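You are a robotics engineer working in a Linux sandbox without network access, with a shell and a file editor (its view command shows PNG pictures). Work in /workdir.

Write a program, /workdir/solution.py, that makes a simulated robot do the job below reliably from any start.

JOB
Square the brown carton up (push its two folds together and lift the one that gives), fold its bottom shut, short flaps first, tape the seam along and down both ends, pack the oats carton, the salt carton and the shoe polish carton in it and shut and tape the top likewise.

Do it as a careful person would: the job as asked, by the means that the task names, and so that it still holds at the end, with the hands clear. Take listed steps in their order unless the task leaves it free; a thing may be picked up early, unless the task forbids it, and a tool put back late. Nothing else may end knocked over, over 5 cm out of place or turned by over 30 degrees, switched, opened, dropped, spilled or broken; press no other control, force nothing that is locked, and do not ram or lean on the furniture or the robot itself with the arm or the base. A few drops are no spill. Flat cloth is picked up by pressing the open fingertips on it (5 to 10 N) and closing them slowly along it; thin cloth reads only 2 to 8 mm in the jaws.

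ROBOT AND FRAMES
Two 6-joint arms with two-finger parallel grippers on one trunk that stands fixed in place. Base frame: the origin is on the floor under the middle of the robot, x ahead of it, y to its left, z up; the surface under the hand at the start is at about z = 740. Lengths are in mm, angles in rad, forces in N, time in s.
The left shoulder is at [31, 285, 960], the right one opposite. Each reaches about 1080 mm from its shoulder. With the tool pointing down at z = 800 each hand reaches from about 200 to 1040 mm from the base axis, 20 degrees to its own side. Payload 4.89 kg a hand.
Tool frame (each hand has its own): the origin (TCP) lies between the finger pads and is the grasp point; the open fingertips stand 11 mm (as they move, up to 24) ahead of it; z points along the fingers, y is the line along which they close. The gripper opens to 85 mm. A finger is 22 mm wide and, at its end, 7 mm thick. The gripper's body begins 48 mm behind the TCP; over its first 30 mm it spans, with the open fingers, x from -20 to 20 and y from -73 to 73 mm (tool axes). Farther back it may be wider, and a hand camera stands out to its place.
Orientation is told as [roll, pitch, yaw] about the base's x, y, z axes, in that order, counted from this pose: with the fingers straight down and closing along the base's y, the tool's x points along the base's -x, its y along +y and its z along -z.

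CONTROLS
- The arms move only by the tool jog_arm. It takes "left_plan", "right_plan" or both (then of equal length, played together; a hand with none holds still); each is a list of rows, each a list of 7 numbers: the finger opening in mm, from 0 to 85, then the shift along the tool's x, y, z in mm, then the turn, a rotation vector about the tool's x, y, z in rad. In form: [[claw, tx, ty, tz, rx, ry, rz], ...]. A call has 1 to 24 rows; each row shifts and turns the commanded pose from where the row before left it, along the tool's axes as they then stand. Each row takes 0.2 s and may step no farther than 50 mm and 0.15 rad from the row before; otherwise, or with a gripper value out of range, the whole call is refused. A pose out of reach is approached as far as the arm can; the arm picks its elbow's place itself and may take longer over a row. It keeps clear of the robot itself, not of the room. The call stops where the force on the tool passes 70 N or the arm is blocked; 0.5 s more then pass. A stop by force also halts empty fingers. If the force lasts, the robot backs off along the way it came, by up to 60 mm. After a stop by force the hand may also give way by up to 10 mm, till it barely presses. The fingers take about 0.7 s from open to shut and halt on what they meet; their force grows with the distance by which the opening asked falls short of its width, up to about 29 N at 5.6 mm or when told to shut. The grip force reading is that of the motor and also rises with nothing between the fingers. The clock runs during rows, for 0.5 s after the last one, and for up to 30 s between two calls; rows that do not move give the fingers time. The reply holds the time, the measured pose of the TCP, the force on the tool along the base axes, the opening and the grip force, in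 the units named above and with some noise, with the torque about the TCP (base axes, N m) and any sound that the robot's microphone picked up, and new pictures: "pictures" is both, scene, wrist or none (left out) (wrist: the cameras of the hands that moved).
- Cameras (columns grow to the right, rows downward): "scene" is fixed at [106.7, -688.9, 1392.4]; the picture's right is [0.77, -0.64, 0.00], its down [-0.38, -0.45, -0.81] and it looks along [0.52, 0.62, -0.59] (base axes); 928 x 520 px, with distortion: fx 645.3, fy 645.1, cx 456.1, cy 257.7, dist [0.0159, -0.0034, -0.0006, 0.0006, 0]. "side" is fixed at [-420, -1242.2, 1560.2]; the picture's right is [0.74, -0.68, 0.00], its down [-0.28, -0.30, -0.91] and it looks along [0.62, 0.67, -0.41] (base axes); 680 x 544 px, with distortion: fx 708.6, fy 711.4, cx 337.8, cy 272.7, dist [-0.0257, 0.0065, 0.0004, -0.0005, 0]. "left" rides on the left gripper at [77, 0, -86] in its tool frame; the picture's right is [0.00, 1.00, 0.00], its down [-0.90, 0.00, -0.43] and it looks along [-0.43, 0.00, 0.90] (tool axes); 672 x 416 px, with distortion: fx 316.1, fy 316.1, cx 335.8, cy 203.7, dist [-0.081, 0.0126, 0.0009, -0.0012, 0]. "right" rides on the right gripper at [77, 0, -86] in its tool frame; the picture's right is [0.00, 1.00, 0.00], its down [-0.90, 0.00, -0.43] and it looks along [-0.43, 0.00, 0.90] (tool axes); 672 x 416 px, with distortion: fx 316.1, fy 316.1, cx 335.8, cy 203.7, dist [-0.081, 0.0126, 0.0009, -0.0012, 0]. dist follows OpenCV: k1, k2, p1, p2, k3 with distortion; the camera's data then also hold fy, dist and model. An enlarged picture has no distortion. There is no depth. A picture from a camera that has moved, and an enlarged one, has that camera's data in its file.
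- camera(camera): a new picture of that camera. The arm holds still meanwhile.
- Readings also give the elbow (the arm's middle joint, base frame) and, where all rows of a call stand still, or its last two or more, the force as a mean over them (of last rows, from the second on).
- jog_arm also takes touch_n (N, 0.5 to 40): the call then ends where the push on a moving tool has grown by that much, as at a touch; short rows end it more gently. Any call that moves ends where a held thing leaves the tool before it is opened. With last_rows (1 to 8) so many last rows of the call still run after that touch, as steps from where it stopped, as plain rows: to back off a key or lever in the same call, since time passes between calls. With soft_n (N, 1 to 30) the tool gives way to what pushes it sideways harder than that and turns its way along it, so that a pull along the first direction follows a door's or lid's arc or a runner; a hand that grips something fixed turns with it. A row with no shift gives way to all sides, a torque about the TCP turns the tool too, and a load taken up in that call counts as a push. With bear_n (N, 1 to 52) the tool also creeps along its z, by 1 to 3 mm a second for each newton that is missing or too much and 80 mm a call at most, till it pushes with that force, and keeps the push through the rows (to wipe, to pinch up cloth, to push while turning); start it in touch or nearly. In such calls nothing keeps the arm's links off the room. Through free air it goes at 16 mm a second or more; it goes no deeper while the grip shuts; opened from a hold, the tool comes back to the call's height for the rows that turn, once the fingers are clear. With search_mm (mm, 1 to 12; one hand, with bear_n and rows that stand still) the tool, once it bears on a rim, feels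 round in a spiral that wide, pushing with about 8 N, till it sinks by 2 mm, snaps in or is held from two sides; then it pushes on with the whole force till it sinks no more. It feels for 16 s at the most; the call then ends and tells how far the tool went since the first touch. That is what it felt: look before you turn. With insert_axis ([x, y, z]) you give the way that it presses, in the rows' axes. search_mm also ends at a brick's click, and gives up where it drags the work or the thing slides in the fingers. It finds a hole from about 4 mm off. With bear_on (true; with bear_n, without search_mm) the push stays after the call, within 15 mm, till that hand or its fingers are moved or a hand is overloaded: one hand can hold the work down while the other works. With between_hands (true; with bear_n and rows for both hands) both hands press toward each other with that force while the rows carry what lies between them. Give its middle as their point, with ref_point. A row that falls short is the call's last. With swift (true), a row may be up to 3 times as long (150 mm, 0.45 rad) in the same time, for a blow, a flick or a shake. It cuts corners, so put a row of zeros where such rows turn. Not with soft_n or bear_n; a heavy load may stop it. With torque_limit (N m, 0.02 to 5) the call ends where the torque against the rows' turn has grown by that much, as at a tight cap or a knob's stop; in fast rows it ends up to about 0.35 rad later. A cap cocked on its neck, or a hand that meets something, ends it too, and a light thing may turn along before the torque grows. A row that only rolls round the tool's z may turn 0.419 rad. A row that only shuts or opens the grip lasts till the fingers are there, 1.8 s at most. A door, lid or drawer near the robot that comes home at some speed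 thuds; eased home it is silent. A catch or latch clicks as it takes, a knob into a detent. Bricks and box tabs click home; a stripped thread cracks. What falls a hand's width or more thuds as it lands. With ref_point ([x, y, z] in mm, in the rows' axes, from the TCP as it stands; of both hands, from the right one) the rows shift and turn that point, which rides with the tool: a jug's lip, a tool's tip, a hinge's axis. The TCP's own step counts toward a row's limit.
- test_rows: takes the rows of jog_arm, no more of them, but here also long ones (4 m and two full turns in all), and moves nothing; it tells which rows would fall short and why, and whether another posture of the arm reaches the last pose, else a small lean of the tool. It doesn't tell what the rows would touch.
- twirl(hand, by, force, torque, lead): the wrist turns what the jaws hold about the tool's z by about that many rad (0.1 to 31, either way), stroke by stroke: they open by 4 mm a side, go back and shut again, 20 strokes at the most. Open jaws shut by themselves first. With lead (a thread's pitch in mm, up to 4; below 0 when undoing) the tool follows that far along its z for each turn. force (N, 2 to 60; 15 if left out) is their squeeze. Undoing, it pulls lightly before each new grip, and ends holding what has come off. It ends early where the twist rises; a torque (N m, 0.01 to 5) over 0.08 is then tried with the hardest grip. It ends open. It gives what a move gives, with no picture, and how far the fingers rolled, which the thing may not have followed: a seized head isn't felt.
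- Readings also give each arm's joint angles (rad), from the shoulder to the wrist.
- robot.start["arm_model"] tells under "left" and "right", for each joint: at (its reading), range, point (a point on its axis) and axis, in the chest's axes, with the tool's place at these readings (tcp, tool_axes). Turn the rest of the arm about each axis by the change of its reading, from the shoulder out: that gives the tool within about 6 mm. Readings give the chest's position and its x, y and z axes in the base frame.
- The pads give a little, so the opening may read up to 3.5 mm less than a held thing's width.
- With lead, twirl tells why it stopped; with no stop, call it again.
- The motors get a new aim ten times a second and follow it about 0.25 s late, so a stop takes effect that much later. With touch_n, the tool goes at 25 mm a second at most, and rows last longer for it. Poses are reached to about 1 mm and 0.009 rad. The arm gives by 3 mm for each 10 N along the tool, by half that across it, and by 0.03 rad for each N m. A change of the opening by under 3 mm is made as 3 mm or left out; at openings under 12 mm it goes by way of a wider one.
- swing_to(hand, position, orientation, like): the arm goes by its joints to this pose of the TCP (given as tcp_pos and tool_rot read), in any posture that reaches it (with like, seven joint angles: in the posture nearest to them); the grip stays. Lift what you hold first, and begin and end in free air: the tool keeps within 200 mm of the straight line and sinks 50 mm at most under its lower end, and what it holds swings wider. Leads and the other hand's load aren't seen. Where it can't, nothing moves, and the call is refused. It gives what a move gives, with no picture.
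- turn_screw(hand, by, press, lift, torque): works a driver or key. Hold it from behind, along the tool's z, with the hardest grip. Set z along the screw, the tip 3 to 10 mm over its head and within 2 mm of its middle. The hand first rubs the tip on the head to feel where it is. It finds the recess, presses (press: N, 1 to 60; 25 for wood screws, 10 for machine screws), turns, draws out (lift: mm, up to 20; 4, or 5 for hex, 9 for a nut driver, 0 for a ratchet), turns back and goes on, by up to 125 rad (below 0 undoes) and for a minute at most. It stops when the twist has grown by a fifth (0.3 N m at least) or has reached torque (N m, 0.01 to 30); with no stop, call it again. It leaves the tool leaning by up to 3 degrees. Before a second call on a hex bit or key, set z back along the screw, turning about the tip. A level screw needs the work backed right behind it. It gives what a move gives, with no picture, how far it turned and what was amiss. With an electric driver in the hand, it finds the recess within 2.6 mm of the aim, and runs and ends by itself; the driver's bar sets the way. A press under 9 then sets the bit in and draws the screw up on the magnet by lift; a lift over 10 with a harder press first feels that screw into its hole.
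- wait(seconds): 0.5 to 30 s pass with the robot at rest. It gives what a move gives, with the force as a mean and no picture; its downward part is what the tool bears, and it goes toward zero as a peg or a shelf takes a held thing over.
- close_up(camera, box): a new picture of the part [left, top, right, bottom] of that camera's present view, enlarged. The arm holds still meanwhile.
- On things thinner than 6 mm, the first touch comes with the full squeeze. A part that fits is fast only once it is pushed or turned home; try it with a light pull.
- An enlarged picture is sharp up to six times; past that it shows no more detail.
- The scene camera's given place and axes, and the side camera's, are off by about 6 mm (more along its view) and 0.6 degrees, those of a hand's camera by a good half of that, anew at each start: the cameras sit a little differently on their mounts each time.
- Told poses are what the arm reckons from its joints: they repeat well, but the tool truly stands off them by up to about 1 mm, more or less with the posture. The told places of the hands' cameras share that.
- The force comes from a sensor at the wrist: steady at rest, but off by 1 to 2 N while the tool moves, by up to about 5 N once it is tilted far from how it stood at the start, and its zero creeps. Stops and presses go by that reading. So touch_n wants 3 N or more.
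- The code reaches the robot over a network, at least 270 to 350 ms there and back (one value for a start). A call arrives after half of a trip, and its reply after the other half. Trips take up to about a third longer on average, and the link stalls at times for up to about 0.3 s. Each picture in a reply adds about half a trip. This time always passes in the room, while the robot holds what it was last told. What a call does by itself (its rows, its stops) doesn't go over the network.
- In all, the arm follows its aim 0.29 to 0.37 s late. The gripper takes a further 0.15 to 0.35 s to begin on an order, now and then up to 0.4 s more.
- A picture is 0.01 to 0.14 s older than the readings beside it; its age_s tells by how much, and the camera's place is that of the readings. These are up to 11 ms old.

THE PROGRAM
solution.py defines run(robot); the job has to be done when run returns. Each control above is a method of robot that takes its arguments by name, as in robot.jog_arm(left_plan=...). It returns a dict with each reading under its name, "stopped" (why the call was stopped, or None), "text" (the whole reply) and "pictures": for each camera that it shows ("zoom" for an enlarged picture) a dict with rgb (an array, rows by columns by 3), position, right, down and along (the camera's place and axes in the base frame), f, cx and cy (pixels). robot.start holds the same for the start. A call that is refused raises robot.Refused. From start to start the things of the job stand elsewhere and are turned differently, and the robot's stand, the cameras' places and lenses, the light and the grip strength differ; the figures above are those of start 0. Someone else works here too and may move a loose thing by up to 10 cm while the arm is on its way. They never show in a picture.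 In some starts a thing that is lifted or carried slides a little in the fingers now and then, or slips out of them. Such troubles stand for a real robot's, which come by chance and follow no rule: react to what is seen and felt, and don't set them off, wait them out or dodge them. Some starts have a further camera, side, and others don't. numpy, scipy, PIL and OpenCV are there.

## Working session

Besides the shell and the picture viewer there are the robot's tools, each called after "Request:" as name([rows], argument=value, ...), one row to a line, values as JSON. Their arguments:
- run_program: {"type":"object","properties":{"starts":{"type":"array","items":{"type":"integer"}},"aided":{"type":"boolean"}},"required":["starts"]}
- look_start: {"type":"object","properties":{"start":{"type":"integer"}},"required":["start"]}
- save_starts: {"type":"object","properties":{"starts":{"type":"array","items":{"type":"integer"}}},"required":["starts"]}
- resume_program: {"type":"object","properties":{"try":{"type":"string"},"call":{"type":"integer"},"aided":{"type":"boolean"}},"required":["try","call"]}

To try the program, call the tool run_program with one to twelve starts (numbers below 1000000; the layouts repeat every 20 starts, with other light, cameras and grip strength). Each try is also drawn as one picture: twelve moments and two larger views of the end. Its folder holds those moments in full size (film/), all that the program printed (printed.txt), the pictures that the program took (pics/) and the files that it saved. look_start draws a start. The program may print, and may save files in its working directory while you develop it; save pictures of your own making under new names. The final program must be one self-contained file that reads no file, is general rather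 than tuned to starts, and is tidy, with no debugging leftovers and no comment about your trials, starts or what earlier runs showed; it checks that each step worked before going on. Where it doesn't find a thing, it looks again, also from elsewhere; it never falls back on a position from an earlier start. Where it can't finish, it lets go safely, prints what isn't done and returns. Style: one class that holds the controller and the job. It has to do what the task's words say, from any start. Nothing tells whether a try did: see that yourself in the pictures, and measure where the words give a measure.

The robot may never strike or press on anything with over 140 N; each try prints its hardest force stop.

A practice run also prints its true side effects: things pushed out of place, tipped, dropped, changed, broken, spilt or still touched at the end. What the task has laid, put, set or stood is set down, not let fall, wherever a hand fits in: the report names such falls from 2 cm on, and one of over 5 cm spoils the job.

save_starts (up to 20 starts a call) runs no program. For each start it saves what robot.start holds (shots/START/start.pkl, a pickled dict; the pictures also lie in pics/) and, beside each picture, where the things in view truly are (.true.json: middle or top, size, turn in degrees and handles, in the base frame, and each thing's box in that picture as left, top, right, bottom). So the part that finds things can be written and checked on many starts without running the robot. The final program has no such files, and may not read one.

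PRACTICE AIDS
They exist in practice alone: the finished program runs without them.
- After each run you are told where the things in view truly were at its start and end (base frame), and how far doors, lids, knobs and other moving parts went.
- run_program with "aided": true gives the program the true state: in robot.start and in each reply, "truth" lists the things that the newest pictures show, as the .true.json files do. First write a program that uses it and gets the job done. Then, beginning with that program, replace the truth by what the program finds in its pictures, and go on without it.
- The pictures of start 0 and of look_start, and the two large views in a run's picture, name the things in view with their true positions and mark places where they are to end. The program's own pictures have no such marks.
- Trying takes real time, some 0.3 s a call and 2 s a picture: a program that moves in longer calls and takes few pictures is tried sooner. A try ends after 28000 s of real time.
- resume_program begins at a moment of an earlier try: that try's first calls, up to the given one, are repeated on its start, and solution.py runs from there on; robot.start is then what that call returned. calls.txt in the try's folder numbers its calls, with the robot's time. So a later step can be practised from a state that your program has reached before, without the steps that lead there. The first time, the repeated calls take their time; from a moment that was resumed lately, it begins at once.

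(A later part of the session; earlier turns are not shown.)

```bash
cd /workdir; mkdir -p tmp; cat > tmp/mont.py <<'E'
import pickle, numpy as np, json, glob
from PIL import Image, ImageDraw
for g in range(0,20,4):
    W=Image.new('RGB',(928*2,520*2))
    for i in range(4):
        d=pickle.load(open(f'shots/{g+i}/start.pkl','rb'))
        im=Image.fromarray(d['pictures']['scene']['rgb']); ImageDraw.Draw(im).text((5,5),str(g+i),fill='red')
        W.paste(im,((i%2)*928,(i//2)*520))
    W.save(f'tmp/m{g}.png')
for s in range(20):
    d=pickle.load(open(f'shots/{s}/start.pkl','rb'))
    T={}
    for f in glob.glob(f'shots/{s}/pics/*.true.json'):
        for t in json.load(open(f))['things']: T[t['name']]=t
    print(s, list(d['pictures']), d['chest position'], d['chest axes'][0], d['left_tcp_pos'], d['right_tcp_pos'], d['pictures']['scene']['position'])
    for n,t in T.items():
        if 'flap' in n or 'wall' in n: continue
        print('    ',n,t.get('centre',t.get('top')),t.get('size'),t.get('yaw'))
E
python3 tmp/mont.py
```

```text
0 ['scene', 'right', 'left', 'side'] [-0.1, -0.0, 960.0] [1.0, 0.0004, 0.0] [529.7, 183.9, 1077.1] [577.9, -331.8, 1042.3] [ 106.7 -688.9 1392.4]
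     brown carton [553.0, -139.0, 742.0] [240.0, 101.0, 4.0] -83.0
     oats carton [715.0, 93.0, 760.0] [130.0, 55.0, 40.0] 119.0
     brown carton inside [509.0, -145.0, 828.0] [228.0, 158.0] -83.0
     salt carton [513.0, 136.0, 758.0] [95.0, 52.0, 36.0] -109.0
     shoe polish carton [421.0, 36.0, 755.0] [75.0, 52.0, 30.0] -93.0
     eight tile [540.0, 360.0, 777.0] [36.0, 12.0, 62.0] -90.0
     leaflet [835.0, -231.0, 873.0] [420.0, 193.0, 265.0] -89.0
     seven tile [610.0, 360.0, 777.0] [36.0, 12.0, 62.0] -90.0
1 ['scene', 'right', 'left', 'side'] [0.0, 0.0, 960.0] [1.0, 0.0004, 0.0] [663.1, 183.8, 1019.9] [619.4, -471.9, 1016.0] [ 319.2  245.6 1581. ]
     brown carton [650.0, -183.0, 742.0] [240.0, 101.0, 4.0] -81.0
     oats carton [666.0, -9.0, 760.0] [130.0, 55.0, 40.0] 177.0
     brown carton inside [606.0, -190.0, 828.0] [228.0, 158.0] -81.0
     salt carton [691.0, 111.0, 758.0] [95.0, 52.0, 36.0] -3.0
     shoe polish carton [841.0, -98.0, 755.0] [75.0, 52.0, 30.0] -175.0
     eight tile [690.0, 360.0, 777.0] [36.0, 12.0, 62.0] -90.0
     seven tile [760.0, 360.0, 777.0] [36.0, 12.0, 62.0] -90.0
     red tape gun [772.0, -584.0, 769.0] [307.0, 125.0, 58.0] 22.0
     three tile [690.0, 410.0, 777.0] [36.0, 12.0, 62.0] -90.0
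     six tile [760.0, 410.0, 777.0] [36.0, 12.0, 62.0] -90.0
2 ['scene', 'right', 'left', 'side'] [-0.0, 0.1, 960.0] [1.0, 0.0, 0.0] [618.6, 282.3, 1057.0] [609.8, -248.1, 988.5] [ 261.6  402.2 1547.2]
     brown carton [611.0, -37.0, 742.0] [240.0, 101.0, 4.0] -103.0
     oats carton [796.0, 183.0, 760.0] [130.0, 55.0, 40.0] -124.0
     brown carton inside [567.0, -27.0, 828.0] [228.0, 158.0] -103.0
     salt carton [617.0, 203.0, 758.0] [95.0, 52.0, 36.0] 56.0
     shoe polish carton [464.0, 182.0, 755.0] [75.0, 52.0, 30.0] -113.0
     red tape gun [642.0, -481.0, 769.0] [307.0, 125.0, 58.0] -4.0
     eight tile [590.0, 460.0, 777.0] [36.0, 12.0, 62.0] -90.0
     seven tile [660.0, 460.0, 777.0] [36.0, 12.0, 62.0] -90.0
3 ['scene', 'right', 'left', 'side'] [-0.0, 0.1, 960.0] [1.0, 0.0, 0.0] [638.8, 246.0, 1042.0] [664.1, -419.2, 1034.7] [ 180.8  505.8 1869.6]
     brown carton [529.0, -165.0, 742.0] [240.0, 101.0, 4.0] -58.0
     oats carton [839.0, 87.0, 760.0] [130.0, 55.0, 40.0] 120.0
     brown carton inside [492.0, -189.0, 828.0] [228.0, 158.0] -58.0
     salt carton [660.0, 174.0, 758.0] [95.0, 52.0, 36.0] 149.0
     shoe polish carton [675.0, 75.0, 755.0] [75.0, 52.0, 30.0] -161.0
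     red tape gun [668.0, -507.0, 769.0] [307.0, 125.0, 58.0] 1.0
     seven tile [660.0, 410.0, 777.0] [36.0, 12.0, 62.0] -90.0
     eight tile [590.0, 410.0, 777.0] [36.0, 12.0, 62.0] -90.0
     six tile [660.0, 460.0, 777.0] [36.0, 12.0, 62.0] -90.0
     three tile [590.0, 460.0, 777.0] [36.0, 12.0, 62.0] -90.0
4 ['scene', 'right', 'left', 'side'] [0.1, -0.0, 959.9] [1.0, 0.0, 0.0] [661.6, 196.9, 992.1] [599.7, -233.0, 1034.3] [ 422.1 -738.8 1405.3]
     brown carton [695.0, -115.0, 742.0] [240.0, 101.0, 4.0] -92.0
     oats carton [840.0, 231.0, 760.0] [130.0, 55.0, 40.0] -16.0
     brown carton inside [650.0, -114.0, 828.0] [228.0, 158.0] -92.0
     salt carton [799.0, 119.0, 758.0] [95.0, 52.0, 36.0] -76.0
     shoe polish carton [538.0, 75.0, 755.0] [75.0, 52.0, 30.0] 5.0
     eight tile [640.0, 460.0, 777.0] [36.0, 12.0, 62.0] -90.0
     seven tile [710.0, 460.0, 777.0] [36.0, 12.0, 62.0] -90.0
5 ['scene', 'right', 'left', 'side'] [0.0, -0.1, 960.0] [1.0, 0.0, 0.0] [517.0, 216.7, 1078.0] [530.1, -181.5, 1032.5] [ 487.  -729.8 1444.4]
     brown carton [700.0, -102.0, 742.0] [240.0, 101.0, 4.0] -108.0
     oats carton [782.0, 127.0, 760.0] [130.0, 55.0, 40.0] 150.0
     brown carton inside [657.0, -88.0, 828.0] [228.0, 158.0] -108.0
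     salt carton [642.0, 153.0, 758.0] [95.0, 52.0, 36.0] 13.0
     shoe polish carton [513.0, 136.0, 755.0] [75.0, 52.0, 30.0] 162.0
     eight tile [640.0, 410.0, 777.0] [36.0, 12.0, 62.0] -90.0
6 ['scene', 'right', 'left', 'side'] [-0.1, 0.0, 960.0] [1.0, 0.0, 0.0] [659.9, 146.3, 1005.4] [637.8, -356.5, 1004.7] [ 242.6  201.  1585.5]
     brown carton [645.0, -230.0, 742.0] [240.0, 101.0, 4.0] -90.0
     oats carton [727.0, 35.0, 760.0] [130.0, 55.0, 40.0] -97.0
     brown carton inside [600.0, -230.0, 828.0] [228.0, 158.0] -90.0
     salt carton [844.0, 33.0, 758.0] [95.0, 52.0, 36.0] 64.0
     shoe polish carton [638.0, 44.0, 755.0] [75.0, 52.0, 30.0] 102.0
     eight tile [640.0, 310.0, 777.0] [36.0, 12.0, 62.0] -90.0
     seven tile [710.0, 310.0, 777.0] [36.0, 12.0, 62.0] -90.0
7 ['scene', 'right', 'left', 'side'] [-0.0, 0.0, 959.8] [1.0, 0.0, 0.0] [562.5, 284.1, 1010.2] [541.5, -148.1, 1005.8] [ 991.2  445.6 1563.4]
     brown carton [645.0, -80.0, 742.0] [240.0, 101.0, 4.0] -90.0
     oats carton [693.0, 189.0, 760.0] [130.0, 55.0, 40.0] -106.0
     brown carton inside [600.0, -80.0, 828.0] [228.0, 158.0] -90.0
     salt carton [531.0, 269.0, 758.0] [95.0, 52.0, 36.0] -70.0
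     shoe polish carton [530.0, 133.0, 755.0] [75.0, 52.0, 30.0] 98.0
     eight tile [640.0, 460.0, 777.0] [36.0, 12.0, 62.0] -90.0
     seven tile [710.0, 460.0, 777.0] [36.0, 12.0, 62.0] -90.0
     three tile [640.0, 510.0, 777.0] [36.0, 12.0, 62.0] -90.0
8 ['scene', 'right', 'left', 'side'] [-0.0, -0.1, 960.1] [1.0, 0.0, 0.0] [624.9, 255.8, 1085.4] [534.3, -283.3, 1072.6] [ 148.4 -630.  1474.6]
     brown carton [578.0, -122.0, 742.0] [240.0, 101.0, 4.0] -102.0
     oats carton [595.0, 112.0, 760.0] [130.0, 55.0, 40.0] 172.0
     brown carton inside [535.0, -112.0, 828.0] [228.0, 158.0] -102.0
     salt carton [618.0, 214.0, 758.0] [95.0, 52.0, 36.0] -138.0
     shoe polish carton [472.0, 100.0, 755.0] [75.0, 52.0, 30.0] -74.0
     eight tile [590.0, 460.0, 777.0] [36.0, 12.0, 62.0] -90.0
     seven tile [660.0, 460.0, 777.0] [36.0, 12.0, 62.0] -90.0
9 ['scene', 'right', 'left', 'side'] [0.0, -0.1, 960.0] [1.0, 0.0, 0.0] [521.3, 205.2, 1051.7] [587.0, -196.6, 1030.6] [ 404.1 -736.8 1380.7]
     brown carton [587.0, -87.0, 742.0] [240.0, 101.0, 4.0] -88.0
     oats carton [748.0, 194.0, 760.0] [130.0, 55.0, 40.0] 175.0
     brown carton inside [542.0, -88.0, 828.0] [228.0, 158.0] -88.0
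     salt carton [589.0, 142.0, 758.0] [95.0, 52.0, 36.0] -57.0
     shoe polish carton [475.0, 185.0, 755.0] [75.0, 52.0, 30.0] 145.0
10 ['scene', 'right', 'left', 'side'] [-0.1, 0.1, 959.8] [1.0, 0.0004, 0.0] [547.7, 118.5, 1071.9] [605.7, -313.5, 1001.2] [ 917.4  311.5 1500.8]
     brown carton [486.0, -155.0, 742.0] [240.0, 101.0, 4.0] -87.0
     oats carton [675.0, 183.0, 760.0] [130.0, 55.0, 40.0] -1.0
     brown carton inside [441.0, -158.0, 828.0] [228.0, 158.0] -87.0
     salt carton [546.0, 59.0, 758.0] [95.0, 52.0, 36.0] -14.0
     shoe polish carton [420.0, 172.0, 755.0] [75.0, 52.0, 30.0] -84.0
     red tape gun [624.0, -565.0, 769.0] [307.0, 125.0, 58.0] 29.0
11 ['scene', 'right', 'left', 'side'] [-0.0, -0.1, 960.1] [1.0, 0.0, 0.0] [649.0, 353.9, 1063.5] [591.2, -93.6, 1053.3] [ 321.   454.3 1618.6]
     brown carton [651.0, 4.0, 742.0] [240.0, 101.0, 4.0] -99.0
     oats carton [809.0, 238.0, 760.0] [130.0, 55.0, 40.0] -31.0
     brown carton inside [607.0, 11.0, 828.0] [228.0, 158.0] -99.0
     salt carton [456.0, 143.0, 758.0] [95.0, 52.0, 36.0] 148.0
     shoe polish carton [577.0, 305.0, 755.0] [75.0, 52.0, 30.0] -152.0
     seven tile [660.0, 510.0, 777.0] [36.0, 12.0, 62.0] -90.0
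     eight tile [590.0, 510.0, 777.0] [36.0, 12.0, 62.0] -90.0
12 ['scene', 'right', 'left', 'side'] [0.1, -0.3, 960.1] [1.0, 0.0, 0.0] [617.9, 229.1, 1048.9] [668.8, -389.8, 984.6] [  34.7 -612.8 1328.3]
     brown carton [595.0, -130.0, 742.0] [240.0, 101.0, 4.0] -90.0
     oats carton [731.0, 108.0, 760.0] [130.0, 55.0, 40.0] -9.0
     brown carton inside [550.0, -130.0, 828.0] [228.0, 158.0] -90.0
     salt carton [596.0, 176.0, 758.0] [95.0, 52.0, 36.0] 69.0
     shoe polish carton [440.0, 84.0, 755.0] [75.0, 52.0, 30.0] -153.0
     red tape gun [619.0, -571.0, 769.0] [307.0, 125.0, 58.0] 10.0
     eight tile [590.0, 410.0, 777.0] [36.0, 12.0, 62.0] -90.0
     seven tile [660.0, 410.0, 777.0] [36.0, 12.0, 62.0] -90.0
     three tile [590.0, 460.0, 777.0] [36.0, 12.0, 62.0] -90.0
13 ['scene', 'right', 'left', 'side'] [0.1, 0.1, 960.0] [1.0, 0.0, 0.0] [666.8, 215.0, 1016.0] [511.4, -230.2, 1078.2] [ 140.6 -605.2 1317.8]
     brown carton [696.0, -116.0, 742.0] [240.0, 101.0, 4.0] -101.0
     oats carton [725.0, 64.0, 760.0] [130.0, 55.0, 40.0] 171.0
     brown carton inside [652.0, -108.0, 828.0] [228.0, 158.0] -101.0
     salt carton [657.0, 202.0, 758.0] [95.0, 52.0, 36.0] 77.0
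     shoe polish carton [877.0, 122.0, 755.0] [75.0, 52.0, 30.0] -116.0
     eight tile [690.0, 410.0, 777.0] [36.0, 12.0, 62.0] -90.0
     seven tile [760.0, 410.0, 777.0] [36.0, 12.0, 62.0] -90.0
     three tile [690.0, 460.0, 777.0] [36.0, 12.0, 62.0] -90.0
     six tile [760.0, 460.0, 777.0] [36.0, 12.0, 62.0] -90.0
     zero tile [690.0, 510.0, 777.0] [36.0, 12.0, 62.0] -90.0
14 ['scene', 'right', 'left', 'side'] [0.0, -0.1, 960.2] [1.0, 0.0, 0.0] [537.6, 160.7, 1002.8] [525.4, -359.3, 1076.5] [ 609.9 -855.5 1460.6]
     brown carton [695.0, -230.0, 742.0] [240.0, 101.0, 4.0] -90.0
     oats carton [876.0, 49.0, 760.0] [130.0, 55.0, 40.0] 110.0
     brown carton inside [650.0, -230.0, 828.0] [228.0, 158.0] -90.0
     salt carton [696.0, -22.0, 758.0] [95.0, 52.0, 36.0] -160.0
     shoe polish carton [571.0, 102.0, 755.0] [75.0, 52.0, 30.0] 140.0
     eight tile [690.0, 310.0, 777.0] [36.0, 12.0, 62.0] -90.0
     three tile [690.0, 360.0, 777.0] [36.0, 12.0, 62.0] -90.0
     seven tile [760.0, 310.0, 777.0] [36.0, 12.0, 62.0] -90.0
     zero tile [690.0, 410.0, 777.0] [36.0, 12.0, 62.0] -90.0
     six tile [760.0, 360.0, 777.0] [36.0, 12.0, 62.0] -90.0
15 ['scene', 'right', 'left', 'side'] [0.1, -0.0, 960.1] [1.0, 0.0004, 0.0] [544.1, 134.6, 1029.6] [589.0, -454.5, 1069.3] [ 754.3  514.7 1394. ]
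     brown carton [720.0, -241.0, 742.0] [240.0, 101.0, 4.0] -102.0
     oats carton [786.0, 69.0, 760.0] [130.0, 55.0, 40.0] 71.0
     brown carton inside [677.0, -231.0, 828.0] [228.0, 158.0] -102.0
     salt carton [654.0, 87.0, 758.0] [95.0, 52.0, 36.0] -80.0
     shoe polish carton [624.0, -34.0, 755.0] [75.0, 52.0, 30.0] 119.0
     eight tile [690.0, 310.0, 777.0] [36.0, 12.0, 62.0] -90.0
     three tile [690.0, 360.0, 777.0] [36.0, 12.0, 62.0] -90.0
     seven tile [760.0, 310.0, 777.0] [36.0, 12.0, 62.0] -90.0
     zero tile [690.0, 410.0, 777.0] [36.0, 12.0, 62.0] -90.0
     six tile [760.0, 360.0, 777.0] [36.0, 12.0, 62.0] -90.0
16 ['scene', 'right', 'left', 'side'] [0.1, -0.2, 960.1] [1.0, 0.0, 0.0] [690.9, 364.0, 1027.8] [558.5, -271.3, 1047.3] [ 155.3  624.6 1376.4]
     brown carton [595.0, -80.0, 742.0] [240.0, 101.0, 4.0] -90.0
     oats carton [726.0, 234.0, 760.0] [130.0, 55.0, 40.0] 36.0
     brown carton inside [550.0, -80.0, 828.0] [228.0, 158.0] -90.0
     salt carton [579.0, 126.0, 758.0] [95.0, 52.0, 36.0] 102.0
     shoe polish carton [460.0, 166.0, 755.0] [75.0, 52.0, 30.0] 34.0
     seven tile [660.0, 460.0, 777.0] [36.0, 12.0, 62.0] -90.0
     eight tile [590.0, 460.0, 777.0] [36.0, 12.0, 62.0] -90.0
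     six tile [660.0, 510.0, 777.0] [36.0, 12.0, 62.0] -90.0
     three tile [590.0, 510.0, 777.0] [36.0, 12.0, 62.0] -90.0
     five tile [660.0, 560.0, 777.0] [36.0, 12.0, 62.0] -90.0
17 ['scene', 'right', 'left', 'side'] [0.1, -0.0, 959.9] [1.0, 0.0004, 0.0] [540.0, 151.0, 1038.2] [615.3, -339.9, 1022.1] [ 917.6 -681.7 1450.3]
     brown carton [595.0, -130.0, 742.0] [240.0, 101.0, 4.0] -90.0
     oats carton [748.0, 124.0, 760.0] [130.0, 55.0, 40.0] 119.0
     brown carton inside [550.0, -130.0, 828.0] [228.0, 158.0] -90.0
     salt carton [582.0, 66.0, 758.0] [95.0, 52.0, 36.0] -98.0
     shoe polish carton [565.0, 206.0, 755.0] [75.0, 52.0, 30.0] -81.0
     red tape gun [619.0, -571.0, 769.0] [307.0, 125.0, 58.0] 10.0
     eight tile [590.0, 410.0, 777.0] [36.0, 12.0, 62.0] -90.0
18 ['scene', 'right', 'left', 'side'] [-0.0, -0.1, 959.9] [1.0, 0.0, 0.0] [543.0, 278.3, 1014.5] [680.0, -230.6, 1050.7] [1057.5  419.4 1610.7]
     brown carton [788.0, -34.0, 742.0] [240.0, 101.0, 4.0] -95.0
     oats carton [750.0, 269.0, 760.0] [130.0, 55.0, 40.0] 102.0
     brown carton inside [743.0, -30.0, 828.0] [228.0, 158.0] -95.0
     salt carton [613.0, 149.0, 758.0] [95.0, 52.0, 36.0] -12.0
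     shoe polish carton [630.0, 292.0, 755.0] [75.0, 52.0, 30.0] 167.0
     red tape gun [745.0, -438.0, 769.0] [307.0, 125.0, 58.0] 30.0
     eight tile [690.0, 510.0, 777.0] [36.0, 12.0, 62.0] -90.0
     seven tile [760.0, 510.0, 777.0] [36.0, 12.0, 62.0] -90.0
19 ['scene', 'right', 'left', 'side'] [0.2, -0.2, 960.0] [1.0, 0.0, 0.0] [546.0, 126.9, 1062.5] [591.5, -359.0, 987.0] [  70.7 -676.1 1409.9]
     brown carton [492.0, -179.0, 742.0] [240.0, 101.0, 4.0] -71.0
     oats carton [741.0, 93.0, 760.0] [130.0, 55.0, 40.0] -122.0
     brown carton inside [450.0, -194.0, 828.0] [228.0, 158.0] -71.0
     salt carton [520.0, 45.0, 758.0] [95.0, 52.0, 36.0] -39.0
     shoe polish carton [452.0, 145.0, 755.0] [75.0, 52.0, 30.0] -16.0
     leaflet [889.0, -267.0, 873.0] [420.0, 193.0, 265.0] -98.0
     eight tile [540.0, 360.0, 777.0] [36.0, 12.0, 62.0] -90.0
```

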